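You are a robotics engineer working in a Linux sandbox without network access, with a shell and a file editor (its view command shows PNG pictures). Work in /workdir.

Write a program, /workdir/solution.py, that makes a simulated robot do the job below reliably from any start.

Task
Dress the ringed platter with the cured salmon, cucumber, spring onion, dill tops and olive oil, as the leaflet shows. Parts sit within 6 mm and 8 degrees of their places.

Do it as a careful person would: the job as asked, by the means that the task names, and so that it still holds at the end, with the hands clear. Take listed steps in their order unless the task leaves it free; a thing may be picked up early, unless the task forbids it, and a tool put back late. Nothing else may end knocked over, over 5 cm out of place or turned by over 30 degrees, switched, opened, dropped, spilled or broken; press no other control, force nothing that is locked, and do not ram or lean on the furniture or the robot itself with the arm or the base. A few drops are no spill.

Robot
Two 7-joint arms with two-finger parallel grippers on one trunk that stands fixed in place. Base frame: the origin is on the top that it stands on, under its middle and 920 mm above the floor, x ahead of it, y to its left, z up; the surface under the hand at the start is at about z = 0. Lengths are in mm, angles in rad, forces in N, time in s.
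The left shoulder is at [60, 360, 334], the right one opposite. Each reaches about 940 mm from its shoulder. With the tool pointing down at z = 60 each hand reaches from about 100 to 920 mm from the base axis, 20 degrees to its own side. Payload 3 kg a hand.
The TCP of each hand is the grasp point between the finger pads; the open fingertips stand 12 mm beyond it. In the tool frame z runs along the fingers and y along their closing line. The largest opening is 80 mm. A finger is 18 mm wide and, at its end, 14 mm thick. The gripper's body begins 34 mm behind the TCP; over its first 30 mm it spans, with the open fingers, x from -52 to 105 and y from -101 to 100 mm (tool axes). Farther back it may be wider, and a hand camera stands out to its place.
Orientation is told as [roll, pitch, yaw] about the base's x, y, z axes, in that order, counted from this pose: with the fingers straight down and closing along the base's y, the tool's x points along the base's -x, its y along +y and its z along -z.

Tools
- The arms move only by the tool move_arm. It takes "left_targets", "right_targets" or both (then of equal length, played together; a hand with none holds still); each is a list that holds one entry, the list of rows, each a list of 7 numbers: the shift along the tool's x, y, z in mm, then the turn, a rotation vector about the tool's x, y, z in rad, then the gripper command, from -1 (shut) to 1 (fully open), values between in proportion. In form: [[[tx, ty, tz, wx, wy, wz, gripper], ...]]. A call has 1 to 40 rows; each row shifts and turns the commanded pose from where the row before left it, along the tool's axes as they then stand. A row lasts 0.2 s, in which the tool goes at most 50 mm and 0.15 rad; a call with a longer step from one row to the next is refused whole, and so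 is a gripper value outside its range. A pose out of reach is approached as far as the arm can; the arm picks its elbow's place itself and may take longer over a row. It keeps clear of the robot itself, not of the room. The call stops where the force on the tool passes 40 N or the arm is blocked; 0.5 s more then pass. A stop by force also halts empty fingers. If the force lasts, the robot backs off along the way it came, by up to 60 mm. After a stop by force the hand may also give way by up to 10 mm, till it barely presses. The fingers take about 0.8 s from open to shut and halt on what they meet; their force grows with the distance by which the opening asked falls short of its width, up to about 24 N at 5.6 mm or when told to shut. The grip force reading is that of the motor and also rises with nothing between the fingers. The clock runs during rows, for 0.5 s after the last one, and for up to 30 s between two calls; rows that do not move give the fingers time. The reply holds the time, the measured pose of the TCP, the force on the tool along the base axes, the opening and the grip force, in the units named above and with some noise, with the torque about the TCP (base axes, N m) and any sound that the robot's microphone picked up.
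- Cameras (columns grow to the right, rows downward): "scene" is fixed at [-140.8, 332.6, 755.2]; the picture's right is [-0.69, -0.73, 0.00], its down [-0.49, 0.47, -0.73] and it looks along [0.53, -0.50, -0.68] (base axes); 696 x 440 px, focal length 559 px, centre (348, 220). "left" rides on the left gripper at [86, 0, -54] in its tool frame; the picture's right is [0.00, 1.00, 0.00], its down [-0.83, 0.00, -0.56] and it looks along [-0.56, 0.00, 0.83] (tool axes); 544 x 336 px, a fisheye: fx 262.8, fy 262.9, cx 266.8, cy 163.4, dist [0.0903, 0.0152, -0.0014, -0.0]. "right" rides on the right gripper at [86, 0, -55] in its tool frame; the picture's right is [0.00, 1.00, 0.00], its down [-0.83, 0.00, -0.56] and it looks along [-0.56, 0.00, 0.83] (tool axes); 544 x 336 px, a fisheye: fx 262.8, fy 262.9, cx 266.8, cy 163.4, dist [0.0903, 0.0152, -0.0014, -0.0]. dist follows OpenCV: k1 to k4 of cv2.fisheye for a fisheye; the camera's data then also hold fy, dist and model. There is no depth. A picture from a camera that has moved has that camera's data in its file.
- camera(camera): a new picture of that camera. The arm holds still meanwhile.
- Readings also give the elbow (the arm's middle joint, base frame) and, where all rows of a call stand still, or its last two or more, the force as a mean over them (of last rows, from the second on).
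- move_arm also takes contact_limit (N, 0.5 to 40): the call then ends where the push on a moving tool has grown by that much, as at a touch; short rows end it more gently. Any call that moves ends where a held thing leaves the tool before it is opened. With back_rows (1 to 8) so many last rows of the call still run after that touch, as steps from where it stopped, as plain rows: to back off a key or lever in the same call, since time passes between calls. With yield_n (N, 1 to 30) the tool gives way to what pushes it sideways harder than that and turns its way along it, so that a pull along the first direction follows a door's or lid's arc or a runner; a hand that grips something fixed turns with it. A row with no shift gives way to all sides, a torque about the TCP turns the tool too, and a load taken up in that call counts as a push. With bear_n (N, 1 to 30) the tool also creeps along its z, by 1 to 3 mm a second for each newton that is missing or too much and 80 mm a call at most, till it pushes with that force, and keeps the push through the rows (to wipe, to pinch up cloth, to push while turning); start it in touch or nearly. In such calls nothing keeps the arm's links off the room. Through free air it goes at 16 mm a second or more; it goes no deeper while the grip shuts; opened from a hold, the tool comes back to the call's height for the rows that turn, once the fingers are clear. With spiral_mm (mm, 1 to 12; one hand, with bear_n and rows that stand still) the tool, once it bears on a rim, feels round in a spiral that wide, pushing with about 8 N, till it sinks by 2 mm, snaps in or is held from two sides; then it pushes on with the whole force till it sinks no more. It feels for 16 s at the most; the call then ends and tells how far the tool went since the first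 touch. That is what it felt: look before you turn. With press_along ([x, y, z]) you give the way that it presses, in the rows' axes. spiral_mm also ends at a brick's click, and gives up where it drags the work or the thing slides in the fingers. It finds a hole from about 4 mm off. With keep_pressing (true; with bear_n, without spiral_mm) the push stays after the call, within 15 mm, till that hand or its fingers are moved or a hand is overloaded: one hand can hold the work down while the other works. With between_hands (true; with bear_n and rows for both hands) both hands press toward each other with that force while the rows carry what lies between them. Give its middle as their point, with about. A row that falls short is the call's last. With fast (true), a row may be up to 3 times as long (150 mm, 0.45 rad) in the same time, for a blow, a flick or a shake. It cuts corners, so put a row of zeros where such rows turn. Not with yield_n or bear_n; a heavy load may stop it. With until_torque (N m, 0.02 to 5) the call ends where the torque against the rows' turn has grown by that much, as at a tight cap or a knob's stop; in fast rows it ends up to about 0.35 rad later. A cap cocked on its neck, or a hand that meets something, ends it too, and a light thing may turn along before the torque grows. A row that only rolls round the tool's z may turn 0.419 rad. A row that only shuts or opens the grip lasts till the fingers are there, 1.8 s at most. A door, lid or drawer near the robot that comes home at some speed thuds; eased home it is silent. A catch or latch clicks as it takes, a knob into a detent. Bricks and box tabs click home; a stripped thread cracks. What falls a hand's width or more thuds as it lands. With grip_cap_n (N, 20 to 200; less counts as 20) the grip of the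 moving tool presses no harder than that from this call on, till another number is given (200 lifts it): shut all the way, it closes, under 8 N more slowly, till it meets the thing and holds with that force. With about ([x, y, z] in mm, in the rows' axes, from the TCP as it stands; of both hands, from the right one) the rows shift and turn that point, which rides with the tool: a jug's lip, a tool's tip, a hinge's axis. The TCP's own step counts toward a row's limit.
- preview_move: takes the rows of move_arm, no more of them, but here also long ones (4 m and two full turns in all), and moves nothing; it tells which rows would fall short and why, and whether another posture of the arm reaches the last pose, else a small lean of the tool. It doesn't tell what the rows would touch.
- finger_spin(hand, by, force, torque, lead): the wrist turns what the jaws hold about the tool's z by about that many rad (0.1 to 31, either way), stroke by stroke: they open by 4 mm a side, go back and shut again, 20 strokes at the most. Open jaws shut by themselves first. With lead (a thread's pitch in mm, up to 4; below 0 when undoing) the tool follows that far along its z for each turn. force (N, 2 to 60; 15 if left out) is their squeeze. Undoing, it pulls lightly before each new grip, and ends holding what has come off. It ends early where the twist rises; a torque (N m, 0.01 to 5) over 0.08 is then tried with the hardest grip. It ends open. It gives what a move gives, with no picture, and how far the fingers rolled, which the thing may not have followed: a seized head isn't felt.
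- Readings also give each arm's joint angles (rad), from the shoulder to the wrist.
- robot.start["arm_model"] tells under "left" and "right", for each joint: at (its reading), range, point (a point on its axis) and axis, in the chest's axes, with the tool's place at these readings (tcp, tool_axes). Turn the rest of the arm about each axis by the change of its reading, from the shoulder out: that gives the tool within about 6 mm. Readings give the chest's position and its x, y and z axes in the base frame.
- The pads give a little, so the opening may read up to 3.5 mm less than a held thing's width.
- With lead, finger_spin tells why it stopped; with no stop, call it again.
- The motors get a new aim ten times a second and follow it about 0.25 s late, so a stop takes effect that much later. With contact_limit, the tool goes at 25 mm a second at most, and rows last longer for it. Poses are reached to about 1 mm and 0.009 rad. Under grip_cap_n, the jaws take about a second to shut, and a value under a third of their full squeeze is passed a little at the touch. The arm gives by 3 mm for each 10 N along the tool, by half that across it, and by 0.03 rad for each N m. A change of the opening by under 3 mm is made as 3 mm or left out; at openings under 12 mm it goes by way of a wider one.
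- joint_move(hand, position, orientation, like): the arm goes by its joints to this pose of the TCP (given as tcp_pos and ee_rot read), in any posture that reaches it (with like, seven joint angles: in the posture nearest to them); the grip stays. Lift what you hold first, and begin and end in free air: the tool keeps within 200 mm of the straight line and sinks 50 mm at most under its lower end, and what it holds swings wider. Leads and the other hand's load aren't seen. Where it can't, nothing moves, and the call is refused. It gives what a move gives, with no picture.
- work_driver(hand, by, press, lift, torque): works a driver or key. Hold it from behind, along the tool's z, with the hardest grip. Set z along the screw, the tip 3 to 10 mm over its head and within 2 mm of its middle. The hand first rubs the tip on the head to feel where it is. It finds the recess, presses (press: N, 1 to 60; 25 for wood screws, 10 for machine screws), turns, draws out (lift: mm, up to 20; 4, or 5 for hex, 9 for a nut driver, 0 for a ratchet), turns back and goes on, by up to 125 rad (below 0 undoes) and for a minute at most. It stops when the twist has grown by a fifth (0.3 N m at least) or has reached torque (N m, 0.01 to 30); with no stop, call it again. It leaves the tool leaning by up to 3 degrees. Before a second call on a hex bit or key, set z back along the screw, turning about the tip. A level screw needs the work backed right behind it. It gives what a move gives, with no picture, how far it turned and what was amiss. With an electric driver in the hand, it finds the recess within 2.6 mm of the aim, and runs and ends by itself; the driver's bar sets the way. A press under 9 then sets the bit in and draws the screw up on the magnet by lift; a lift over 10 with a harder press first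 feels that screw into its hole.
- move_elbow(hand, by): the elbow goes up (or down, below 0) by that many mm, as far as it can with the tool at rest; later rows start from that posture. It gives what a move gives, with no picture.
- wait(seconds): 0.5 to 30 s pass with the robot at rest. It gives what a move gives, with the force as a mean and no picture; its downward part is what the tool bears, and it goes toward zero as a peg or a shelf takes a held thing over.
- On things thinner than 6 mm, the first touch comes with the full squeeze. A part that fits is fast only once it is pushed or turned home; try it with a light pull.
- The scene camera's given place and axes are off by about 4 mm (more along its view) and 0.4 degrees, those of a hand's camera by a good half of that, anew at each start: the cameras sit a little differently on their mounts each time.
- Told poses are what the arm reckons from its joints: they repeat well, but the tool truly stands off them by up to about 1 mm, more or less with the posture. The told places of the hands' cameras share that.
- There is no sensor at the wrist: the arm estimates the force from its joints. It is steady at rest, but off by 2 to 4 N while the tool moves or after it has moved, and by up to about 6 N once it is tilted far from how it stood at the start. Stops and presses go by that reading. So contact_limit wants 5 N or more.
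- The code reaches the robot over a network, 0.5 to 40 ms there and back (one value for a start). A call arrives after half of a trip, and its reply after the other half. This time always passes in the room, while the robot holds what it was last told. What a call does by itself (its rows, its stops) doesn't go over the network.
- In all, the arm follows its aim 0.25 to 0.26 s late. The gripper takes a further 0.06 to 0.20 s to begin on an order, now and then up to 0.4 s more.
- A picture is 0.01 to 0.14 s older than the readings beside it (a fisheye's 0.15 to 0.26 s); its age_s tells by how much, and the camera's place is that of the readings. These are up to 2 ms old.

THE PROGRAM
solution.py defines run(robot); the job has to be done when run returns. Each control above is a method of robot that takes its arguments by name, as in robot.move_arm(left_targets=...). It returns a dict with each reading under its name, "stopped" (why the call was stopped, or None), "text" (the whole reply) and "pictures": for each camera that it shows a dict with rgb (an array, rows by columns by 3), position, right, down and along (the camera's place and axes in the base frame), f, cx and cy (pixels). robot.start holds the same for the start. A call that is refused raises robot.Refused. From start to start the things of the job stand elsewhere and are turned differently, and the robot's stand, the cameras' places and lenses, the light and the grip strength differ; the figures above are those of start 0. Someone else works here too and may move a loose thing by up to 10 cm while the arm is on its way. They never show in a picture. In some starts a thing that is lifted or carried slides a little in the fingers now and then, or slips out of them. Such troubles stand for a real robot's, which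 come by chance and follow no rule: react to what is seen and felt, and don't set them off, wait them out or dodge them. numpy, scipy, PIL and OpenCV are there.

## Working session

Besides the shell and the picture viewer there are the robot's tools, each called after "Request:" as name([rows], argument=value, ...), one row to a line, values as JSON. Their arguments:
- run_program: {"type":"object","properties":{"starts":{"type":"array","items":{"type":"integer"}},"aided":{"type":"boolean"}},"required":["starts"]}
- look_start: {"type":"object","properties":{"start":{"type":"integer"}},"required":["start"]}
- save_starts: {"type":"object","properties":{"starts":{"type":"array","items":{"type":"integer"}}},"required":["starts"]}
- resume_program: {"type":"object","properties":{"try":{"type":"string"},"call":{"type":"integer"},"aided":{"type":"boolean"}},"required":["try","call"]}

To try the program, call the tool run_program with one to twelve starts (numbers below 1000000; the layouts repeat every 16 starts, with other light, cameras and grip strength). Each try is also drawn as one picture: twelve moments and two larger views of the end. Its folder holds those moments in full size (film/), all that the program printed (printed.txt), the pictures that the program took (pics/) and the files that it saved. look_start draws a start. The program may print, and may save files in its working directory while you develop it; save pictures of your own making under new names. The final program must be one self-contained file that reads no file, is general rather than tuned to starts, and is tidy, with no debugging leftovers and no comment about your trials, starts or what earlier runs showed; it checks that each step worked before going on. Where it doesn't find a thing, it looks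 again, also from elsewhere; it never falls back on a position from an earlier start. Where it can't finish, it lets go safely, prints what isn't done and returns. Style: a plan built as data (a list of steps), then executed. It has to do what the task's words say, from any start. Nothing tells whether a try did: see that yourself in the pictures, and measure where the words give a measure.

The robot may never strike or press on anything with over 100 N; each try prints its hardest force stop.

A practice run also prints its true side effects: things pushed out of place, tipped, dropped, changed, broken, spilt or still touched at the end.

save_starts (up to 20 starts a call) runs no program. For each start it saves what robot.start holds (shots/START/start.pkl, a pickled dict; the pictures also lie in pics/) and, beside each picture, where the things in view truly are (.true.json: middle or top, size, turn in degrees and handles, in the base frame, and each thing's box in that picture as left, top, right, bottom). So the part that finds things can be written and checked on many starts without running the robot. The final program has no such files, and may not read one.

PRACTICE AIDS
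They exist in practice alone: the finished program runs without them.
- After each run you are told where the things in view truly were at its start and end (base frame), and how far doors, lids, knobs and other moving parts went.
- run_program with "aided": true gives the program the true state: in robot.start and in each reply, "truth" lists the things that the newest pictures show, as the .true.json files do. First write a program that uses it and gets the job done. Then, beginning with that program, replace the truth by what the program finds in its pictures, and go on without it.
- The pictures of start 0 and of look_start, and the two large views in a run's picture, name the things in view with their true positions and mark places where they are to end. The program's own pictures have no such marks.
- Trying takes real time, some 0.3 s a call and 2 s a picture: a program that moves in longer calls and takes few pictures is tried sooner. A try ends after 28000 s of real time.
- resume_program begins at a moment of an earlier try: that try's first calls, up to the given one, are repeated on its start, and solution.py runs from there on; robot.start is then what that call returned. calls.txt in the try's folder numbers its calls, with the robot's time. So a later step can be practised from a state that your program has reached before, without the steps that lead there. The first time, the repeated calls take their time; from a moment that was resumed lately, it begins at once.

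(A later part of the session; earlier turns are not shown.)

```bash
cd /workdir/dev; cat src/70_grasp.py
```

```text
# ---------------------------------------------------------------- choosing a grasp

FINGER_MARGIN, HAND_MARGIN = 1.0, 4.0

# A tool pose, the posture at the free point above it, and the way from that pose to that point.
Approach = namedtuple("Approach", "tool posture way cost")
# Tool poses in a part's frame with their costs, and the openings that touch it and that pass it.
Holds = namedtuple("Holds", "frames costs width opening")
# How a hand takes a part, and for which goal.
Grasp = namedtuple("Grasp", "arm approach holds goal cost")


def side_holds(kind, span, width, spare, pitches, offsets):
    """Holds that close across a part's axis, between the two heights of `span`."""
    low, high = span
    pitch, height, offset = (grid.ravel() for grid in np.meshgrid(
        np.array(pitches) * DEG, np.arange(high + 6, low + 4, -2.7), offsets))
    frames = pose(np.c_[offset, 0 * offset, height], attitude(0, pitch))
    x, _, z = np.moveaxis(carried(inverse(frames), UP * np.arange(low, high + 1)[:, None]), -1, 0)
    contact = ((np.abs(x) < 8) & (z > -7.5) & (z < 10)).sum(-1)
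    costs = 3 * ramp(contact, 15, 0) + np.abs(offset) / 5
    if kind.slender:
        costs += np.abs(height - (low + high) / 2) / 6
    hand = beads(HAND_CAPSULES)
    room = Part(kind, np.zeros(3), UP).distance(carried(frames, hand[:, :3])) - hand[:, 3]
    keep = (contact >= 6) & (room.min(-1) > 5)
    return Holds(frames[keep], costs[keep], width, width + spare)


def seating_holds(kind):
    """Holds that leave a part's lower end free and in sight."""
    if kind.slender:
        return side_holds(kind, kind.handle, kind.width, 14.0, range(-54, 19, 6), range(-4, 5, 2))
    return side_holds(kind, kind.handle, kind.width, 10.0, range(-60, 61, 6), range(-8, 9, 4))


def handle_holds(kind):
    return side_holds(kind, kind.handle, kind.width, 10.0, range(-90, 91, 6), range(-8, 9, 4))


def stem_holds(kind):
    """Holds on the bare stem of a slender part."""
    height, radius = kind.outline[-1]
    return side_holds(kind, (height - 22, height), 2 * radius + 0.5, 6.5,
                      np.r_[-114:-41:12, 42:115:12], np.r_[-9.5:-3:1.5, 0, 3.5:10:1.5])


def end_holds(kind):
    """Holds that close on the two ends of a round part."""
    axes = np.array([[0, 1, 0], [0, 0, 1], [1, 0, 0.0]]).T
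    shifts = np.array([(-short, aside, kind.height / 2 - 0.5)
                       for short in range(0, 13, 3) for aside in range(-9, 10, 3)])
    frames = np.concatenate([pose(shifts, axes), pose(shifts, axes @ turn(UP, np.pi))])
    return Holds(frames, 2 + norm(frames[:, :2, 3]) / 7, kind.height, kind.height + 10.0)


def centred(load):
    """A part in the tool frame, as the closing fingers have pushed it between them."""
    height = np.clip((4 * UP - load.foot) @ load.axis, 0, load.kind.height)
    if abs(load.axis[1]) > 0.7:
        height = load.kind.height / 2
    return replace(load, foot=load.foot - load.at(height) * [0, 1, 0])


def clearance_costs(arm, tools, opening, but):
    """A cost for the narrowness round each tool pose; infinite where the hand does not fit."""
    costs = np.full(len(tools), np.inf)
    lowest = carried(tools, finger_points(opening))[..., 2].min(-1)
    fits = np.flatnonzero(lowest > FINGER_MARGIN)
    fits = fits[arm.column_gap(tools[fits]) > BODY_MARGIN - 3]
    if len(fits):
        fingers, body = arm.hand_gaps(tools[fits], opening, but)
        costs[fits] = np.where((fingers > FINGER_MARGIN) & (body > HAND_MARGIN),
                               1.2 * ramp(fingers, 4, 1) + 0.8 * ramp(body, 16, 4), np.inf)
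    return costs


def find_approach(arm, tools, costs, opening, load_of, but, start=None):
    """The cheapest of the tool poses that the arm can reach in a straight move, or None.

    If the arm is to bring the load along, `start` is the posture that it comes from.
    """
    for q, index in arm.ranked_postures(tools, costs, EASY_POSTURE if start is None else start):
        free = (arm.body_gap(q, arm.other.parked) > BODY_MARGIN) & (arm.link_gap(q) > 8)
        if start is not None:
            halfway = arm.chain.tool_pose(np.linspace(start, q, 5))
            free &= spill_room(halfway, load_of(tools[0])).min(0) > -1
        for posture, k in list(zip(q[free], index[free]))[::4]:
            tool, load = tools[k], load_of(tools[k])
            rise = unit(UP - tool[2, 1] * tool[:3, 1])
            for way in [rise] + [-tool[:3, 2]] * int(arm.column_gap(tool) < 80):
                lengths = np.arange(55, 140, 10)
                room = arm.travel_room(shifted(tool, way * lengths[:, None]), load, but)
                way = way * lengths[np.argmax(room > 0)]
                (track,), (good,) = arm.chain.follow(posture[None], way, 5)
                passing = shifted(tool, way * np.array([0.1, 0.25, 0.5, 0.75])[:, None])
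                if (good and room.max() > 0
                        and arm.body_gap(track, arm.other.parked).min() > BODY_MARGIN
                        and np.isfinite(clearance_costs(arm, passing, opening, but)).all()):
                    strain = 3 * max(0.35 - arm.chain.leeway(track).min(), 0)
                    return Approach(tool, track[-1], way, costs[k] + strain)
    return None


@dataclass
class Seat:
    """A goal: the part stands upright with its foot at a point."""
    foot: np.ndarray
    cost = 0.0

    def tools(self, arm, load, count=36):
        """Tool poses that bring the load there, and the cost of each.

        Those are cheap in which the two hands' cameras can look at it across each other.
        """
        upright = swing(DOWNWARD @ load.axis, UP) @ DOWNWARD
        rotations = turn(UP, np.arange(count) * 2 * np.pi / count) @ upright
        tools = pose(self.foot - rotations @ load.foot, rotations)
        watched_from = unit((arm.other.chain.shoulder - self.foot) * [1, 1, 0])
        crossing = np.abs(rotations[:, :, 1] @ watched_from)
        in_the_way = ramp(-rotations[:, :, 2] @ watched_from, 0.1, 0.6)
        return tools, lean_costs(tools) + 1.5 * ramp(crossing, 0.85, 0.3) + 3 * in_the_way


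@dataclass
class Stopover:
    """A goal: the part stands or lies on a free spot, from where it is easier to take."""
    spots: np.ndarray
    standing: bool
    cost = 5.0

    def tools(self, arm, load, count=12):
        kind = load.kind
        leans = np.arange(-42, 43, 3) * DEG
        tilts = angle_between(attitude(0, leans) @ load.axis, UP)
        resting = 0 if self.standing else (78 if kind is DILL else 90) * DEG
        fall = np.abs(tilts - resting)
        costs = np.where(fall < 22 * DEG, (fall / (12 * DEG)) ** 2 + (leans / 0.7) ** 2, np.inf)
        best = np.argsort(costs)[:4]
        rotations = attitude(np.arange(count)[:, None] * 2 * np.pi / count, leans[best])
        corners = np.vstack([circle(radius, height, 16)
                             for height, radius in kind.outline + kind.crown])
        corners = carried(pose(rotation=rotations) @ load.frame, corners)
        under = (rotations @ load.middle) * [1, 1, 0] + (corners[..., 2:].min(-2) - 0.7) * UP
        spots = self.spots[:count // 4]
        tools = pose(spots[:, None, None] - under, rotations)
        behind = carried(tools, load.at(180)[None])[..., 0, :] * [1, 1, 0] + 150 * UP
        room = np.minimum(arm.scene.leaflet_distance(behind), (behind - arm.chain.shoulder)[..., 0])
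        costs = costs[best] + 0.3 * np.arange(len(spots))[:, None, None] + 3 * ramp(room, 170, 80)
        return tools.reshape(-1, 4, 4), costs.ravel()


def free_spots(arm, part):
    """Level spots with room all round that are handy for the arm, the best first."""
    scene = arm.scene
    cells = map_points(0)[::3, ::3].reshape(-1, 3)
    cells[:, 2] = scene.support(cells)
    level = np.maximum(-map_lookup(scene.boards, cells), map_lookup(scene.bare, cells) - 10)
    room = [scene.rack_distance(cells), scene.leaflet_distance(cells)]
    room += [norm(cells[:, :2] - middle) - radius + 15 for middle, radius, _ in scene.discs()]
    room += [other.distance(cells + 15 * UP) for other in scene.parts if other is not part]
    room = np.min(room, 0)
    reach = norm((cells - arm.chain.shoulder)[:, :2])
    need = part.kind.height / 2 + 12
    score = np.minimum(room, 100) + np.minimum(level, need + 15) - np.abs(reach - 430) / 6
    score[(level < need) | (room < need + 12) | (reach < 270)] = -np.inf
    score[(cells[:, 0] < arm.chain.shoulder[0] + 130) | ~scene.in_work_area(cells)] = -np.inf
    spots = []
    while len(spots) < 3 and np.isfinite(score.max()):
        spots.append(cells[score.argmax()])
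        score[norm(cells - spots[-1]) < 70] = -np.inf
    return np.reshape(spots, (-1, 3))


def find_delivery(arm, posture, load, opening, goal, but=()):
    """How the arm brings a load from that posture to the goal, or None."""
    tools, costs = goal.tools(arm, load)
    drops = np.repeat([0.5, 2.5, 4.5, 7], len(tools))
    tools = shifted(np.tile(tools, (4, 1, 1)), drops[:, None] * UP)
    costs = np.tile(costs, 4) + drops + clearance_costs(arm, tools, opening, but)
    return find_approach(arm, tools, costs, opening, lambda tool: load, but, posture)


def lean_costs(tools):
    return (angle_between(tools[..., :3, 2], -UP) / (45 * DEG)) ** 2


def find_grasp(arm, part, holds, goal):
    """How the arm takes the part so that it can bring it to the goal, or None."""
    level = unit(np.cross(UP, part.axis + [1e-6, 0, 0]))
    frame = pose(part.foot, np.c_[np.cross(level, part.axis), level, part.axis])
    spins = np.r_[-60:61:5, 120:241:5] if part.tilt > 60 * DEG else np.arange(0, 360, 15)
    tools = frame @ pose(rotation=turn(UP, spins * DEG)) @ holds.frames[:, None]
    costs = holds.costs[:, None] + lean_costs(tools) + 4 * np.abs(tools[..., 2, 1])
    costs[angle_between(tools[..., :3, 2], -UP) > 66 * DEG] = np.inf
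    for tool in arm.shunned:
        if norm(tool[:3, 3] - part.middle) < part.kind.height:
            costs += 3 * ramp(np.abs(tools[..., :3, :3] - tool[:3, :3]).max((-1, -2)), 0.5, 0.1)

    def load_of(tool):
        return part.moved(inverse(tool))

    totals, opening = np.full(costs.shape, np.inf), holds.opening
    waiting = [k for k in np.argsort(costs.min(1)) if np.isfinite(costs[k].min())]
    for _ in range(8):
        while waiting and costs[waiting[0]].min() < totals.min() + 1:
            k = waiting.pop(0)
            tried = np.isfinite(costs[k])
            taking = clearance_costs(arm, tools[k, tried], opening, [part])
            if np.isfinite(taking).any():
                ends, end_costs = goal.tools(arm, load_of(tools[k, 0]), 12)
                giving = end_costs + clearance_costs(arm, ends, opening, [part])
                totals[k, tried] = costs[k, tried] + taking + giving.min(initial=np.inf)
        approach = find_approach(arm, tools.reshape(-1, 4, 4), totals.ravel(), opening, load_of,
                                 [part])
        if approach is None:
            totals[:] = np.inf
        elif find_delivery(arm, approach.posture, load_of(approach.tool), opening, goal, [part]):
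            return Grasp(arm, approach, holds, goal, approach.cost + goal.cost)
        else:
            axes = inverse(tools[:, 0])[:, :3, :3] @ part.axis
            totals[angle_between(axes, load_of(approach.tool).axis) < 8 * DEG] = np.inf
    return None


def plan_grasp(arms, part, seat):
    """The best way to take the part: straight to its seat, or else by way of a free spot."""
    kind, best = part.kind, None
    any_side = handle_holds(kind)
    options = [(seating_holds(kind), None)]
    if kind.slender:
        options += [(stem_holds(kind), False), (any_side, False)]
    else:
        options += [(any_side, True)]
        options += [(any_side, False), (end_holds(kind), False)] * int(part.tilt > 45 * DEG)
    for holds, standing in options:
        for arm in arms:
            if best is None or best.cost > (3 if standing is None else Stopover.cost + 1):
                goal = seat if standing is None else Stopover(free_spots(arm, part), standing)
                grasp = find_grasp(arm, part, holds, goal)
                if grasp and (best is None or grasp.cost + 0.5 < best.cost):
                    best = grasp
        if best and best.goal is not seat or best and standing:
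            break
    if best is None:
        raise Setback(f"no hand can take the {kind.name} where it is")
    return best
```

```bash
cd /workdir/dev; cat src/80_lookout.py src/85_cook.py
```

```text
# ---------------------------------------------------------------- keeping track of the counter

SURVEY_HEIGHT, SWEEP_HEIGHT = 440.0, 290.0
# Where to look for the platter: ahead of the robot first, then farther to the sides.
SURVEY_SPOTS = [[(480, -400), (340, -280), (480, -130), (340, 20)],
                [(480, 150), (340, 280), (340, -560)]]
# Where to look for the parts, counted from the platter.
SWEEP_SPOTS = [(130, -280), (-70, -330), (-40, -200), (130, -100), (-80, -10), (130, 80),
               (-100, 170), (170, 260), (-60, 330), (200, 370)]


class Lookout:
    """Maps the counter with the hand cameras and keeps the map up to date."""

    def __init__(self, arms, scene):
        self.arms, self.scene = arms, scene
        self.sweeps = 0

    def survey(self):
        arm, scene, views = self.arms[0], self.scene, []
        arm.take_the_floor()
        for spots in SURVEY_SPOTS:
            views += self.views_down([(x, y, SURVEY_HEIGHT) for x, y in spots], 90 * DEG)
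            if self.find_platter(views):
                break
        else:
            raise Setback("the ringed platter is not to be seen")
        self.sweep(views)
        scene.unknown = 0.0

    def views_down(self, eyes, bearing):
        """Pictures straight down from as many of the places as a hand can reach."""
        views = []
        for eye in eyes:
            for arm in self.arms:
                with suppress(Setback):
                    arm.take_the_floor()
                    views.append(arm.look_down(np.array(eye, float), bearing))
                    break
        return views

    def find_platter(self, views):
        """Enter the platter and the leaflet in the scene, and tell whether they were found."""
        scene = self.scene
        for middle, _ in sorted(find_discs(views), key=lambda disc: abs(disc[1] - PLATTER_RADIUS)):
            for arm in self.arms:
                arm.lens.white = platter_white(views, middle)
            leaflet = find_leaflet(views, middle)
            if leaflet is not None:
                scene.platter, scene.leaflet, scene.unknown = pose(middle), leaflet, DILL.height
                if self.calibrate(views):
                    return True
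        return False

    def calibrate(self, survey):
        """Calibrate both cameras on the disc taken for the platter; tell whether it has rings."""
        scene, views = self.scene, list(survey)
        for arm in self.arms[::-1]:
            arm.take_the_floor()
            own = []
            for distance, slant in ((270, 15), (200, 35), (200, 35), (220, 30)):
                target = scene.platter[:3, 3] + PLATTER_RIM * UP
                with suppress(Setback):
                    own.append(arm.look_at(target, distance, slant * DEG, own[1:]))
            views += own
        lenses = [arm.lens for arm in self.arms if any(view.lens is arm.lens for view in views)]
        middle, scene.platter_radius = fit_rim(views, scene.platter[:3, 3], lenses)
        for lens in lenses:
            lens.white = platter_white([view for view in views if view.lens is lens], middle)
        for view in views:
            view.masks.clear()
        clearness, bearing = ring_pattern(views[len(survey):], middle)
        scene.platter = pose(middle, turn(UP, bearing))
        return clearness > 0.04

    def sweep(self, earlier=()):
        """Look over the whole counter, from other places each time, and map it anew."""
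        scene = self.scene
        middle = scene.platter[:3, 3] + 30 * min(self.sweeps, 1) * heading(2.4 * self.sweeps)
        self.sweeps += 1
        views = self.views_down([middle + (x, y, SWEEP_HEIGHT) for x, y in SWEEP_SPOTS], 0)
        views += earlier
        scene.rack = find_rack(views, scene)
        map_surfaces(views, scene)
        self.review(views, (90, middle[1] - 370), (760, middle[1] + 440))

    def review(self, views, low, high):
        """Between two corners, forget the loose parts that are gone and enter the new ones."""
        scene = self.scene
        for part in scene.loose_parts():
            inside = (part.middle[:2] > low).all() and (part.middle[:2] < high).all()
            if inside and is_gone(part, best_views(views, part.middle), scene):
                scene.parts.remove(part)
        find_parts(views, scene, low, high)

    def views_of(self, point, distance, slant, sides):
        """A picture of the point for each entry of `sides`, which lists the sides to prefer."""
        views = []
        right, left = self.arms
        far = norm(point - right.chain.shoulder) > norm(point - left.chain.shoulder) + 130
        for toward in sides:
            for arm in (left, right) if far else (right, left):
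                with suppress(Setback):
                    arm.take_the_floor()
                    views.append(arm.look_at(point, distance, slant, views, toward))
                    break
        if len(views) < 2:
            raise Setback("no camera gets a look at a place")
        return views

    def search_round(self, point):
        views = self.views_of(point * [1, 1, 0], 240, 28 * DEG, [()] * 4)
        self.review(views, point[:2] - 150, point[:2] + 150)

    def inspect(self, part):
        """Look closely at where the part was; return the part that is there now, or None."""
        scene, middle = self.scene, part.middle
        views = self.views_of(middle, 175, 32 * DEG, [()] * 3)
        scene.parts.remove(part)
        self.review(views, middle[:2] - 125, middle[:2] + 125)
        found = min(scene.loose_parts(), key=lambda other: norm(other.middle - middle), default=None)
        if found is None or norm(found.middle - middle) > 20:
            if is_gone(part, views, scene) or not measure(part, views, scene):
                return None
            scene.parts.append(found := part)
        found.inspected, found.failures = True, part.failures
        if found.kind is SALMON and found.tilt > 60 * DEG:
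            views = self.views_of(middle, 150, 55 * DEG, [[found.axis], [-found.axis]])
            turned = flat_end_down(found, views)
            found.foot, found.axis = turned.foot, turned.axis
        return found

    def inspect_lookalikes(self, kind):
        for part in self.scene.loose_parts():
            alike = (part.kind.colour, part.kind.slender) == (kind.colour, kind.slender)
            if alike and not part.inspected and part in self.scene.parts:
                self.inspect(part)
            if self.scene.loose_parts(kind):
                return

    def find(self, kind, near):
        """A loose part of the kind, freshly measured."""
        searches = [self.sweep, lambda: self.inspect_lookalikes(kind)]
        for _ in range(10):
            loose = self.scene.loose_parts(kind)
            if loose:
                part = self.inspect(min(loose, key=lambda p: (p.failures, norm(p.middle - near))))
                if part and part.kind is kind:
                    return part
            elif searches:
                searches.pop(0)()
        raise Setback(f"no {kind.name} is to be seen")
# ---------------------------------------------------------------- dressing the platter

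# A part of this kind goes on that ring (None: the middle one), into that part, at that height.
Step = namedtuple("Step", "kind ring into level")
CUP_RINGS, CURL_RINGS = (0, 2, 4), (1, 3, 5)
CUP_FLOOR = PLATTER_FLOOR + 9.0
PLAN = [
    Step(OIL, None, None, PLATTER_FLOOR),
    *(Step(CUP, ring, None, PLATTER_FLOOR) for ring in CUP_RINGS),
    *(Step(CURL, ring, None, PLATTER_FLOOR) for ring in CURL_RINGS),
    *(Step(SALMON, ring, CUP, CUP_FLOOR) for ring in CUP_RINGS),
    *(Step(ONION, ring, CURL, PLATTER_FLOOR) for ring in CURL_RINGS),
    *(Step(DILL, ring, SALMON, CUP_FLOOR) for ring in CUP_RINGS),
]
ATTEMPTS = 9
HOVER = 7.0   # how far above its receiver a part waits to be lined up


def describe(step):
    ring = "the middle ring" if step.ring is None else f"ring {step.ring + 1}"
    return f"the {step.kind.name} on {ring}"


class Cook:
    """Carries out the steps of the plan."""

    def __init__(self, robot):
        self.scene = Scene()
        self.arms = right, left = [Arm(robot, side, self.scene) for side in ("right", "left")]
        right.other, left.other = left, right
        self.lookout = Lookout(self.arms, self.scene)

    def is_done(self, step):
        return any(part.step == step for part in self.scene.parts)

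    def receiver(self, step):
        return next((part for part in self.scene.parts
                     if part.step and part.step[:2] == (step.into, step.ring)), None)

    def place(self, step):
        """Where the leaflet wants the foot of the step's part."""
        offset = 0 if step.ring is None else RING_CIRCLE * heading(step.ring * np.pi / 3)
        return carried(self.scene.platter, (offset + step.level * UP)[None])[0]

    def seat(self, step):
        """Where the foot has to go to enter its receiver."""
        receiver = self.receiver(step)
        if receiver is None:
            return Seat(self.place(step))
        return Seat(np.r_[receiver.at(receiver.kind.height)[:2], step.level])

    def carry_out(self, step):
        for _ in range(ATTEMPTS):
            if self.is_done(step) or step.into and not self.receiver(step):
                return
            try:
                holder = next((arm for arm in self.arms if arm.load), None) or self.fetch(step)
                self.deliver(holder, step)
            except Setback as setback:
                print(f"{describe(step)}: {setback}")
                self.notice_losses()
        self.empty_hands()
        if any(arm.load for arm in self.arms):
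            raise Setback("a hand cannot get rid of its part")

    def fetch(self, step):
        """Get a part for the step into a hand that can seat it, and return that arm."""
        seat = self.seat(step)
        near = seat.foot
        for _ in range(4):
            part = self.lookout.find(step.kind, near)
            part.failures += 1
            grasp = plan_grasp(self.arms, part, seat)
            self.take(part, grasp)
            if grasp.goal is seat:
                return grasp.arm
            near = self.put_down(grasp.arm, grasp.goal).middle
        raise Setback("it does not come to lie handy")

    def take(self, part, grasp):
        arm, scene, name = grasp.arm, self.scene, part.kind.name
        arm.take_the_floor()
        arm.travel(grasp.approach.posture)
        view, top = arm.look(), arm.tool
        seen, agreement = fit(part, [view], scene, LEVEL, [part])
        shift = (seen.middle - part.middle) * (agreement > FAIR_AGREEMENT)
        if is_gone(part, [view], scene) or norm(shift) > 3:
            raise Setback(f"the {name} is not where it was")
        target = shifted(grasp.approach.tool, shift)
        try:
            arm.set_gap(grasp.holds.opening)
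            arm.move(shifted(target, unit(grasp.approach.way) * (part.kind.radius + 15)))
            if arm.move(target) > 2:
                raise Setback(f"the fingers met something on their way to the {name}")
            arm.squeeze(part.kind, grasp.holds)
        except Setback:
            arm.shunned.append(target)
            arm.move(top)
            raise
        arm.load = centred(part.moved(inverse(shifted(arm.tool, -shift))))
        arm.opening = grasp.holds.opening
        scene.parts.remove(part)
        arm.move(top)
        arm.check_grip()

    def bring(self, arm, goal):
        """Carry the load to the free point above the goal."""
        delivery = find_delivery(arm, arm.q, arm.load, arm.opening, goal)
        if delivery is None:
            raise Setback(f"the {arm.side} hand cannot set its part down as it holds it")
        arm.take_the_floor()
        arm.travel(delivery.posture)
        arm.check_grip()
        return delivery

    def let_go(self, arm, way):
        """Open the fingers, draw back, and enter the part in the scene."""
        part, arm.load = arm.load.moved(arm.tool), None
        self.scene.parts.append(part)
        arm.set_gap(arm.opening)
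        arm.move(shifted(arm.tool, way))
        arm.set_gap(80)
        return part

    def put_down(self, arm, goal):
        delivery = self.bring(arm, goal)
        arm.move(delivery.tool)
        return self.let_go(arm, delivery.way)

    def deliver(self, arm, step):
        """Seat the load, with the other hand's camera watching, and check the result."""
        receiver = self.receiver(step)
        depth = (receiver.at(receiver.kind.height)[2] if receiver else RING_TOP) - step.level
        delivery = self.bring(arm, self.seat(step))
        watchers = self.post_watcher(arm, delivery, self.seat(step).foot + (depth + 10) * UP)
        target = delivery.tool
        try:
            for _ in range(4):
                target = self.line_up(arm, step, target, self.platter_views(watchers))
                change = inverse(delivery.tool) @ target
                if norm(change[:3, 3]) > 12 or norm(rotation_vector(change[:3, :3])) > 12 * DEG:
                    raise Setback("it has shifted in the fingers")
                hover = shifted(target, (depth + HOVER) * UP)
                if norm((hover - arm.tool)[:3, 3]) < 2:
                    break
                arm.move(hover)
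            arm.move(hover)
            short = arm.move(target)
            arm.check_grip()
            if short > 2.5:
                raise Setback(f"it stopped {short:.0f} mm above its seat")
        except Setback:
            arm.move(shifted(delivery.tool, delivery.way))
            raise
        self.verify(self.let_go(arm, delivery.way), step, self.platter_views(watchers))
        arm.take_the_floor()

    def post_watcher(self, arm, delivery, point):
        """Aim the other hand's camera at the point, from its own side. Returns who can see it."""
        watcher = arm.other
        side = unit((watcher.chain.shoulder - point) * [1, 1, 0])
        across = arm.tool[:3, 1] * np.sign(arm.tool[:3, 1] @ side)
        arm.claimed = arm.chain.follow(arm.q[None], -delivery.way, 2)[0][0]
        try:
            watcher.go_to_see(point, 240, 60 * DEG, (), [side + 0.7 * across])
        except Setback:
            return [arm]
        finally:
            arm.claimed = []
        return [arm, watcher]

    def platter_views(self, arms):
        """A picture from each of the hands, set right by the platter's rim."""
        views = [arm.look() for arm in arms]
        for arm, view in zip(arms, views):
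            error = register(view, self.scene)
            arm.error = np.zeros(3) if error is None else error
        return views

    def measure_load(self, arm, views):
        """Bring up to date how the part sits in the fingers; it may have slid or swung there."""
        tool, slender = shifted(arm.tool, arm.error), arm.load.kind.slender
        guess = arm.load.moved(tool)
        held, agreement = fit(guess, views, self.scene, HELD if slender else SLID)
        if agreement < 0.3 or not slender and norm(held.middle - guess.middle) < 2.5:
            held = guess
        if agreement < 0.6:
            swings = pose(rotation=turn(np.eye(3)[1], np.arange(-60, 61, 15) * DEG))
            swung, better = max((fit(arm.load.moved(frame), views, self.scene, ROUGH)
                                 for frame in tool @ swings), key=lambda found: found[1])
            if better > max(agreement + 0.2, 0.6):
                held = swung
        arm.load = held.moved(inverse(tool))

    def line_up(self, arm, step, target, views):
        """Measure the load and its receiver; return the tool pose near `target` that seats it."""
        arm.check_grip()
        self.measure_load(arm, views)
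        rotation = swing(target[:3, :3] @ arm.load.axis, UP) @ target[:3, :3]
        return pose(self.seat(step).foot + 0.7 * UP - rotation @ arm.load.foot - arm.error, rotation)

    def verify(self, part, step, views):
        found, agreement = fit(Part(part.kind, self.seat(step).foot, UP), views, self.scene, LEVEL, [part])
        if agreement > 0.25:
            part.foot, part.axis = found.foot, found.axis
        part.step = step

    def notice_losses(self):
        """Look for any part that has left the fingers."""
        for arm in self.arms:
            if arm.load and not arm.has_grip():
                fallen, arm.load = arm.load.moved(arm.tool), None
                arm.set_gap(80)
                with suppress(Setback):
                    self.lookout.search_round(fallen.middle)

    def empty_hands(self):
        for arm in self.arms:
            for standing in (True, False):
                if arm.load and not (standing and arm.load.kind.slender):
                    with suppress(Setback):
                        self.put_down(arm, Stopover(free_spots(arm, arm.load), standing))

    def step_back(self):
        self.empty_hands()
        for arm in self.arms:
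            with suppress(Setback):
                arm.take_the_floor()


def run(robot):
    cook = Cook(robot)
    try:
        cook.lookout.survey()
        for step in PLAN:
            cook.carry_out(step)
    except Setback as setback:
        print(f"Stopping: {setback}")
    cook.step_back()
    for step in PLAN:
        if not cook.is_done(step):
            print(f"Not done: {describe(step)}")
```

```bash
cd /workdir/dev; cat src/40_view.py src/52_fit.py src/54_detect.py
```

```text
# ---------------------------------------------------------------- pictures


class Lens:
    """A hand camera: its fisheye, its white, and how it sits against where it is said to sit."""

    def __init__(self, picture):
        self.focal = np.array([picture["f"], picture["fy"]])
        self.centre = np.array([picture["cx"], picture["cy"]])
        self.terms = [*picture["dist"][::-1], 1.0]
        self.correction = np.eye(4)
        self.white = None

    def project(self, points):
        across = np.maximum(np.hypot(points[..., 0], points[..., 1]), 1e-9)
        angle = np.minimum(np.arctan2(across, points[..., 2]), 1.8)
        bent = angle * np.polyval(self.terms, angle * angle)
        return points[..., :2] * (bent / across)[..., None] * self.focal + self.centre


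def camera_pose(picture):
    axes = np.array([picture["right"], picture["down"], picture["along"]]).T
    return pose(picture["position"], Rotation.from_matrix(axes).as_matrix())


def sample(image, spots):
    """The image's values at pixel places (..., 2)."""
    if image.ndim == 3:
        return np.stack([sample(image[..., k], spots) for k in range(3)], -1)
    return ndimage.map_coordinates(image, [spots[..., 1], spots[..., 0]], np.float32, order=1,
                                   mode="nearest")


def ramp(value, low, high):
    return np.clip((value - low) / (high - low), 0, 1)


def between(value, low, high, soft):
    return ramp(np.minimum(value - low, high - value), -soft, soft)


# Tests on red, green and blue, which are scaled so that the platter has 100 of each.
COLOURS = {
    "green": lambda r, g, b: ramp((1.15 * g - r - 0.15 * b - 0.6) / (g + 4), 0.02, 0.1) * (b < g),
    "red": lambda r, g, b: ramp((r - 1.55 * g) / (r + 5), 0.02, 0.16),
    "yellow": lambda r, g, b: between(r / (g + 0.5), 1.0, 1.3, 0.04)
    * ramp((b + 3) / (g + 0.5), 0.42, 0.28),
    "wood": lambda r, g, b: between(r / (g + 0.5), 1.14, 1.5, 0.04)
    * between(b / (g + 0.5), 0.35, 0.9, 0.05) * ramp(g, 16, 26),
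    "pale": lambda r, g, b: between(b / (r + 0.5), 0.75, 1.35, 0.06) * ramp(g, 25, 40),
    "white": lambda r, g, b: between(b / (r + 0.5), 0.8, 1.3, 0.06) * ramp(g, 50, 66),
    "grey": lambda r, g, b: between(b / (r + 0.5), 0.65, 1.4, 0.06) * ramp(g, 66, 50)
    * (1 - COLOURS["green"](r, g, b)),
    "blue": lambda r, g, b: ramp(b / (g + 3), 1.2, 1.6),
    "dark": lambda r, g, b: ramp(np.maximum(r, b), 32, 22) * (1 - COLOURS["green"](r, g, b)),
}


class View:
    """One picture of a hand camera, with the places where the robot itself is in the way."""

    def __init__(self, picture, lens, tool, gap, bodies):
        self.rgb, self.lens = np.asarray(picture["rgb"]), lens
        self.told = camera_pose(picture)
        self.masks = {}
        self.clear_depth = np.full(self.rgb.shape[:2], 5000, np.float32)
        hand = np.split(finger_points(gap), 2)
        hand += [np.array([(x, y + d, z) for x in (-20, 24) for d in (0, 20) for z in (-34, -50)])
                 for y in range(-100, 100, 20)]
        for ball in sorted(bodies, key=lambda ball: -norm(ball[:3] - self.eye)):
            sight = ball[:3] - self.eye
            if angle_between(sight, self.told[:3, 2]) < 1.3:
                self.cover(carried(pose(ball[:3], swing(UP, sight)), circle(ball[3], 0, 16)),
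                           norm(sight))
        for points in hand:
            self.cover(carried(tool, points), 0, margin=9)
        self.clear_depth[[0, 1, -2, -1]] = self.clear_depth[:, [0, 1, -2, -1]] = 0

    def cover(self, points, depth, margin=0):
        hull = cv2.convexHull(self.project(points).round().astype(np.int32))
        cv2.fillConvexPoly(self.clear_depth, hull, float(depth))
        cv2.polylines(self.clear_depth, [hull], True, float(depth), 2 * margin + 1)

    @property
    def frame(self):
        return self.told @ self.lens.correction

    @property
    def eye(self):
        return self.frame[:3, 3]

    def project(self, points):
        frame = self.frame
        return self.lens.project((points - frame[:3, 3]) @ frame[:3, :3])

    def shows(self, points, spots=None):
        """Whether each point is in the picture and not behind the robot."""
        spots = self.project(points) if spots is None else spots
        index = np.clip(spots.round().astype(int), 0, np.array(self.rgb.shape[1::-1]) - 1)
        return self.clear_depth[index[..., 1], index[..., 0]] > norm(points - self.eye)

    def unexplained(self, scene, but=()):
        """An image that is 0 where the leaflet or a known part shows, and 1 elsewhere."""
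        image = np.ones(self.rgb.shape[:2], np.uint8)
        cv2.fillPoly(image, [self.project(scene.leaflet_outline()).astype(np.int32)], 0)
        for part in set(scene.parts) - set(but):
            for low, high, radius in part.kind.bulk:
                points = np.vstack([circle(radius + 3, h, 16) for h in (low - 2, high + 3)])
                spots = self.project(carried(part.frame, points))
                if angle_between(part.middle - self.eye, self.told[:3, 2]) < 1.3:
                    cv2.fillConvexPoly(image, cv2.convexHull(spots.round().astype(np.int32)), 0)
        return image

    def pixel_size(self, point):
        return norm(point - self.eye) / self.lens.focal[0]

    def mask(self, colour):
        """How surely each pixel has the colour, from 0 to 1."""
        if colour not in self.masks:
            smooth = cv2.GaussianBlur(self.rgb.astype(np.float32), (0, 0), 0.8)
            r, g, b = np.moveaxis(smooth * (100 / self.lens.white), -1, 0)
            self.masks[colour] = COLOURS[colour](r, g, b).astype(np.float32)
        return self.masks[colour]


def consensus(views, points, image_of, prior=0.0):
    """The mean, over the views that show each point, of an image made from each view."""
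    total, weight = np.zeros(points.shape[:-1]), np.full(points.shape[:-1], prior + 1e-6)
    for view in views:
        spots = view.project(points)
        shown = view.shows(points, spots)
        total += shown * sample(image_of(view), spots)
        weight += shown
    return total / weight


def coloured(views, points, colour):
    return consensus(views, points, lambda view: view.mask(colour))
# ---------------------------------------------------------------- measuring a part

# How far a guess may be off: sideways, in height, in tilt; and how far to search for edges.
Doubt = namedtuple("Doubt", "sideways height tilt reaches")
ROUGH = Doubt(12.0, 4.0, 20 * DEG, (9, 6, 4, 2.5, 2))
CLOSE = Doubt(4.0, 4.0, 12 * DEG, (5, 3, 2))
LEVEL = Doubt(8.0, 0.02, 0.02 * DEG, (5, 3, 2))
HELD = Doubt(3.0, 3.0, 6 * DEG, (7, 5, 3, 2))
SLID = Doubt(2.0, 2.0, 0.02 * DEG, (7, 5, 3, 2))
SOCKETED = Doubt(4.0, 0.02, 1 * DEG, (4, 2))
Edges = namedtuple("Edges", "points spots normals weights")


def silhouette(part, view):
    """Points of the part's frame that outline its colour in the view, and their pixel normals."""
    points = np.vstack([circle(radius, height, 40) for height, radius in part.kind.outline])
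    spots = view.project(carried(part.frame, points)).astype(np.float32)
    if part.kind is OIL:
        seen = [cv2.pointPolygonTest(spots[40:] if k < 40 else spots[:40], spot.tolist(), False) > 0
                for k, spot in enumerate(spots)]
        if sum(seen) < 8:
            return np.zeros((0, 3)), np.zeros((0, 2))
        points, spots = points[seen], spots[seen]
    hull = cv2.convexHull(spots, returnPoints=False)[:, 0]
    hull = np.r_[hull, hull[0]]
    way = np.r_[0, np.cumsum(norm(np.diff(spots[hull], axis=0)))]
    marks = np.linspace(0, way[-1], 72, endpoint=False)
    piece = np.searchsorted(way, marks, "right") - 1
    normals = unit(spots[hull[piece + 1]] - spots[hull[piece]])[:, ::-1] * [1, -1]
    points = np.stack([np.interp(marks, way, column) for column in points[hull].T], -1)
    real = points[:, 2] < (part.kind.outline[-1][0] - 0.1 if part.kind.slender else np.inf)
    return points[real], normals[real]


def colour_edges(part, view, reach):
    """Where the part's colour ends, searched across its expected outline."""
    points, normals = silhouette(part, view)
    spots = view.project(carried(part.frame, points))
    size = view.pixel_size(part.middle)
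    steps = np.arange(-int(2 * reach / size) - 8, int(2 * reach / size) + 9) / 2
    lines = spots[:, None] + steps[:, None] * normals[:, None]
    kernel = np.r_[np.ones(6), 0, -np.ones(6)] / 6
    fall = ndimage.correlate1d(sample(view.mask(part.kind.colour), lines), kernel, mode="nearest")
    best = (fall * (1 - 0.5 * (steps / steps[-1]) ** 2)).argmax(1)
    change = norm(ndimage.gaussian_filter1d(sample(view.rgb, lines), 1.2, axis=1, order=1))
    change = change ** 4 * np.exp(-((steps - steps[best, None] + 0.3) / 1.7) ** 2) + 1e-12
    spots = spots + ((change * steps).sum(1) / change.sum(1))[:, None] * normals
    return Edges(points, spots, normals, ramp(fall[np.arange(len(best)), best], 0.25, 0.6))


def rim_band(part, view, reach):
    """Where the bright rim on top of a cup or dish is seen."""
    height, radius, width = part.kind.rim
    outward = circle(1.0, 0, 48)
    steps = np.arange(-reach - width, reach + width + 0.01, 0.25)
    lines = view.project(carried(part.frame, outward[:, None] * (radius + steps)[:, None]
                                 + height * UP))
    level = np.sqrt(sample(view.rgb, lines) @ ([0.0, 0.4, 0.6] / view.lens.white))
    rise = ndimage.gaussian_filter1d(level, 2.0, order=1, mode="nearest")
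    half = round(2 * width)
    band = np.sqrt(np.maximum(rise[:, :-2 * half], 0) * np.maximum(-rise[:, 2 * half:], 0))
    band *= 1 - 0.5 * (steps[half:-half] / steps[half]) ** 2
    spots = lines[np.arange(len(lines)), half + band.argmax(1)]
    ring = lines[:, len(steps) // 2]
    along = unit(np.roll(ring, 1, 0) - np.roll(ring, -1, 0))
    return Edges(radius * outward + height * UP, spots, along[:, ::-1] * [1, -1],
                 ramp(band.max(1), 0.004, 0.015))


def seen_edges(part, view, scene, reach, but):
    """All edges of the part that nothing hides in the view."""
    found = [colour_edges(part, view, reach)]
    if part.kind.rim and angle_between(view.eye - part.at(part.kind.height), part.axis) < 62 * DEG:
        found.append(rim_band(part, view, reach))
    edges = Edges(*(np.concatenate(column) for column in zip(*found)))
    points = carried(part.frame, edges.points)
    clear = view.shows(points) & view.shows(points, edges.spots)
    clear &= ~scene.hides(points, view.eye, but)
    return Edges(*(column[clear] for column in edges))


def fit(guess, views, scene, doubt, but=()):
    """The part as the views show it, and the share of its edges that bear this out."""
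    scales = np.array([doubt.sideways, doubt.sideways, doubt.height, doubt.tilt, doubt.tilt])
    across = guess.frame[:3, :2]

    def changed(values):
        change = values * scales
        spin = rotation_matrix(across @ change[3:])
        return pose(guess.middle + change[:3], spin) @ pose(-guess.middle)

    def misses(values, seen):
        frame = changed(values)
        return np.concatenate([((view.project(carried(frame, edges.points)) - edges.spots)
                                * edges.normals).sum(-1) / blur for view, edges, blur in seen])

    values = np.zeros(5)
    for reach in doubt.reaches:
        part, seen = guess.moved(changed(values)), []
        back = inverse(changed(values)) @ part.frame
        for view in views:
            edges = seen_edges(part, view, scene, reach, but)
            blur = np.hypot(0.7, 0.6 / view.pixel_size(part.middle))
            seen.append((view, edges._replace(points=carried(back, edges.points)), blur))
        if sum(len(edges.points) for _, edges, _ in seen) < 12:
            return guess, 0.0
        weights = np.concatenate([edges.weights for _, edges, _ in seen])
        for _ in range(4):
            miss = misses(values, seen)
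            slopes = np.stack([misses(values + 0.01 * e, seen) - miss for e in np.eye(5)], 1) / 0.01
            trust = 0.2 * weights / (1 + (miss / (0.6 * reach)) ** 2)
            values = values - np.linalg.solve(slopes.T * trust @ slopes + np.eye(5),
                                              slopes.T * trust @ miss + values)
    agreement = weights * np.exp(-(misses(values, seen) / 2) ** 2)
    return guess.moved(changed(values)), agreement.mean()


def overlaps(parts, views, scene, but=()):
    """How well each of some accounts of one part covers the patch of its colour, from 0 to 1."""
    shared, joint = np.zeros(len(parts)), np.full(len(parts), 1e-6)
    for view in views:
        drawn = np.zeros((len(parts), *view.rgb.shape[:2]), np.uint8)
        for image, part in zip(drawn, parts):
            crown = [circle(radius, height, 12) for height, radius in part.kind.crown]
            for points in [silhouette(part, view)[0], np.reshape(crown, (-1, 3))]:
                points = carried(part.frame, points)
                points = points[scene.rack_distance(points) > -1]
                if len(points):
                    spots = (8 * view.project(points)).astype(np.int32)
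                    cv2.fillConvexPoly(image, cv2.convexHull(spots), 1, shift=3)
        size = view.pixel_size(parts[0].middle)
        window = cv2.dilate(drawn.max(0), np.ones((3, 3)), iterations=1 + int(9 / size))
        window = (window * view.unexplained(scene, but) > 0) & (view.clear_depth > 1000)
        seen, drawn = view.mask(parts[0].kind.colour)[window], drawn[:, window]
        shared += size * np.minimum(drawn, seen).sum(1)
        joint += size * np.maximum(drawn, seen).sum(1)
    return shared / joint
# ---------------------------------------------------------------- finding parts

VOXEL = 4.0
FAIR_AGREEMENT = 0.45


def carve(views, points, colour, scene):
    """How surely each point lies in something of the colour that is none of the known parts."""
    flat = points.reshape(-1, 3)
    hits, misses, open_ = np.zeros(len(flat)), np.zeros(len(flat)), np.arange(len(flat))
    for view in views:
        spots = view.project(flat[open_])
        shown = view.shows(flat[open_], spots)
        weight = sample(view.unexplained(scene), spots[shown])
        value = sample(cv2.dilate(view.mask(colour), np.ones((2, 2))), spots[shown] + 0.5)
        hits[open_[shown]] += weight * value
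        misses[open_[shown]] += weight * (1 - value)
        open_ = open_[misses[open_] < 3.5 + 2 * hits[open_]]
    return (hits / (hits + misses + 0.01) * ramp(hits, 1.0, 1.5)).reshape(points.shape[:-1])


def best_views(views, point, count=5):
    """Views that show the surroundings of the point from near by and from different sides."""
    around = point + circle(22, 0, 8)
    worth = np.array([view.shows(around).mean() ** 2 / view.pixel_size(point) for view in views])
    lines = np.array([view.eye - point for view in views])
    chosen = []
    while len(chosen) < count and worth.max() > 0.01:
        chosen.append(views[worth.argmax()])
        worth *= ramp(angle_between(lines, lines[worth.argmax()]), 0, 30 * DEG)
    return chosen


def face_colours(part, views, height, radii):
    """Colours on rings across the part at that height, from the view that faces them best."""
    outward = part.axis * np.sign(height - part.kind.height / 2)
    points = carried(part.frame, circle(np.array(radii)[:, None, None], height, 36))
    facing = [np.cos(angle_between(view.eye - part.middle, outward)) * view.shows(points).mean()
              for view in views]
    view = views[np.argmax(facing)]
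    return sample(view.rgb, view.project(points)) * 100 / view.lens.white


def paleness(part, views):
    """How pale the green on top of the part is: a cup's cut face is, a curl's skin is not."""
    r, g, b = np.moveaxis(face_colours(part, views, 25, (15, 17, 19, 21)), -1, 0)
    return np.median((b / (g + 5) * (b < 0.9 * g)).max(0))


def turned_round(part):
    return Part(part.kind, part.at(part.kind.outline[-1][0]), -part.axis)


def flat_end_down(part, views):
    """A lying salmon roll, with its foot at the end that is smooth."""
    roughness = [np.log(face_colours(part, views, height, (7, 9, 11))[..., 0] + 6).std()
                 for height, _ in part.kind.outline]
    return part if roughness[0] < roughness[1] else turned_round(part)


def settled(part, views, scene, but=()):
    """A part that seems to stand level or in the rack, taken as standing exactly so."""
    if part.kind.slender:
        if part.tilt < 25 * DEG:
            foot = np.r_[part.middle[:2], RACK_FLOOR]
            if scene.rack_distance(foot[None])[0] < 0:
                return fit(Part(part.kind, foot, UP), views, scene, SOCKETED, but)[0]
        return part
    ground = scene.support(part.foot[None])[0]
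    ends = np.array([part.foot, part.at(part.kind.height)])
    lying = np.r_[part.middle[:2], ground + part.kind.outline[0][1]]
    if abs(part.axis[2]) < 0.2 and norm(part.middle - lying) < 4 and not np.ptp(scene.support(ends)):
        axis = unit(part.axis * [1, 1, 0])
        return Part(part.kind, lying - axis * part.kind.height / 2, axis)
    level = np.ptp(scene.support(part.foot + circle(0.3 * part.kind.radius, 0, 8))) == 0
    if part.tilt > (10 if level else 6) * DEG or abs(part.foot[2] - ground) > 3.5:
        return part
    if scene.support(part.foot + circle(part.kind.radius - 2, 0, 16)).max() > ground:
        return part
    return fit(Part(part.kind, np.r_[part.middle[:2], ground], UP), views, scene, LEVEL, but)[0]


def round_part_at(middle, kind, views, scene):
    """The best account of a round part at about that place, and how well it agrees."""
    def attempt(kind, axis):
        return fit(Part(kind, middle - axis * kind.height / 2, axis), views, scene, ROUGH)

    part, agreement = attempt(kind, UP)
    if kind is CURL:
        cup, as_cup = attempt(CUP, UP)
        if paleness(part, views) + as_cup - agreement > 0.22:
            part, agreement = cup, as_cup
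    if kind is SALMON or part.kind is CURL and agreement < 0.55:
        lying = max((attempt(kind, axis) for axis in circle(1.0, 0, 8)[:4]), key=lambda f: f[1])
        if lying[1] > agreement + 0.04:
            part, agreement = lying
    if part.tilt > 130 * DEG:
        part = turned_round(part)
    return part, agreement


def find_round_parts(views, scene, points, kind):
    """Enter in the scene the parts of the kind's colour and size that it lacks."""
    filled = carve(views, points, kind.colour, scene) * scene.may_hold_part(points)
    sides = np.array([1.25 * kind.radius, 1.25 * kind.radius, 4 if kind is OIL else 16]) / VOXEL
    if kind is OIL:
        sides[:2] = 4
    solid = ndimage.uniform_filter(filled, sides.round()) > 0.68
    score = ndimage.gaussian_filter(filled, kind.radius / VOXEL / 2, mode="constant") * solid
    raised = points[..., 2] - scene.support(points[:, :, :1]) - kind.height / 2
    score *= np.where(np.abs(raised) < 6, 2, 1)
    while score.max() > 0:
        index = np.unravel_index(score.argmax(), score.shape)
        middle = points[index] - UP * (raised[index] if abs(raised[index]) < 6 else 0)
        score *= norm((points - middle) * [1, 1, 0.4]) > 1.3 * kind.radius
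        part, agreement = round_part_at(middle, kind, best_views(views, middle), scene)
        part.agreement = agreement
        if agreement > FAIR_AGREEMENT and scene.has_room_for(part):
            scene.parts.append(part)


def longest_streak(filled, points):
    """The two ends of the best filled straight line of voxels, or None."""
    seeds = np.argwhere(filled > 0.6)
    if not len(seeds):
        return None
    seeds = seeds[::1 + len(seeds) // 1500]
    rise = (np.arange(300) + 0.5) / 300
    ways = heading(2.4 * np.arange(300)) * np.sqrt(1 - rise ** 2)[:, None] + rise[:, None] * UP
    soft = 0.7 * filled + 0.3 * ndimage.gaussian_filter(filled, 1.0)

    def along(seed, way, steps):
        index = seed[..., None, :] + way[..., None, :] * steps[:, None]
        return ndimage.map_coordinates(soft, np.moveaxis(index, -1, 0), order=1)

    score = along(seeds[:, None], ways, np.linspace(-6.5, 6.5, 10)).mean(-1)
    k, j = np.unravel_index(score.argmax(), score.shape)
    if score[k, j] < 0.33:
        return None
    steps = np.arange(0, 14, 0.5)
    ends = [sign * steps[np.cumsum(along(seeds[k], sign * ways[j], steps) - 0.3).argmax()]
            for sign in (-1, 1)]
    return [points[tuple(seeds[k])] + VOXEL * end * ways[j] for end in ends]


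def find_parts_in_rack(views, scene, points):
    """Enter in the scene the parts in the holes of the rack that it lacks."""
    for foot in carried(scene.rack, np.array([(x, 0, RACK_FLOOR) for x in RACK_HOLES])):
        stalk = foot + circle(1.5, 0, 4) + UP * np.arange(26, 56, 3)[:, None, None]
        if (norm(points[..., 0, :] - foot).min() < 10 and scene.has_room_for(Part(ONION, foot, UP))
                and carve(views, stalk, "green", scene).mean() > 0.5):
            near = best_views(views, foot + 40 * UP)
            guesses = [fit(Part(kind, foot, UP), near, scene, SOCKETED)[0] for kind in (ONION, DILL)]
            cover = overlaps(guesses, near, scene)
            if cover.max() > 0.25:
                scene.parts.append(guesses[cover.argmax()])
                guesses[cover.argmax()].cover = cover


def find_slender_parts(views, scene, points):
    """Enter in the scene the onion brushes and dill tops that it lacks."""
    filled = carve(views, points, "green", scene) * scene.may_hold_part(points)
    while (ends := longest_streak(filled, points)) is not None:
        middle, axis = np.mean(ends, 0), unit(ends[1] - ends[0] + 1e-3 * UP)
        near = best_views(views, middle)
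        guesses = [Part(kind, head - way * (kind.height + 1), way) for kind in (ONION, DILL)
                   for head, way in zip(ends, (-axis, axis))]
        guesses = [fit(guess, near, scene, ROUGH)[0] for guess in guesses]
        guesses = [replace(guess, foot=guess.at(shift)) for guess in guesses
                   for shift in range(-32, 25, 4)]
        cover = overlaps(guesses, near, scene)
        part, agreement = fit(guesses[cover.argmax()], near, scene, CLOSE)
        part.cover = cover.reshape(4,-1).max(1)
        streak = Part(ONION, middle - axis * ONION.height / 2, axis)
        filled *= streak.distance(points) > 1
        part.agreement = agreement
        if agreement > FAIR_AGREEMENT and scene.has_room_for(part):
            scene.parts.append(part)
            left = filled > 0.1
            filled[left] = carve(views, points[left], "green", scene)


def find_parts(views, scene, low, high):
    """Enter in the scene all parts between two corners of the counter that it lacks."""
    points = np.stack(np.mgrid[low[0]:high[0]:VOXEL, low[1]:high[1]:VOXEL, 2:96:VOXEL], -1)
    known = len(scene.parts)
    for kind in (CURL, SALMON, OIL):
        find_round_parts(views, scene, points, kind)
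    if scene.rack is not None:
        find_parts_in_rack(views, scene, points)
    find_slender_parts(views, scene, points)
    for part in scene.parts[known:]:
        measure(part, views, scene)
    for part in scene.parts[known:][::-1]:
        if not scene.has_room_for(part):
            scene.parts.remove(part)


def is_gone(part, views, scene):
    """Whether a view has a free sight of where the part was, and does not show it there."""
    if part.kind.slender:
        core = np.array([part.at(h) for h in np.linspace(4, 0.85 * part.kind.height, 16)])
    else:
        height = part.kind.outline[0][0] + 3 if part.kind is OIL else 0.75 * part.kind.height
        core = carried(part.frame, circle(0.55 * part.kind.radius, height, 16))
    shares = []
    for view in views:
        free = view.shows(core) & ~scene.hides(core, view.eye, [part])
        if free.sum() > 5:
            mask = cv2.dilate(view.mask(part.kind.colour), np.ones((5, 5)))
            shares.append(sample(mask, view.project(core[free])).mean())
    return bool(shares) and np.mean(shares) < 0.6


def measure(part, views, scene):
    """Bring a part of the scene up to date, and tell whether the views bear it out."""
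    views = best_views(views, part.middle)
    found, agreement = fit(part, views, scene, CLOSE, [part])
    part.agreement = agreement
    if agreement < FAIR_AGREEMENT:
        return False
    found = settled(found, views, scene, [part])
    part.foot, part.axis = found.foot, found.axis
    return True
```

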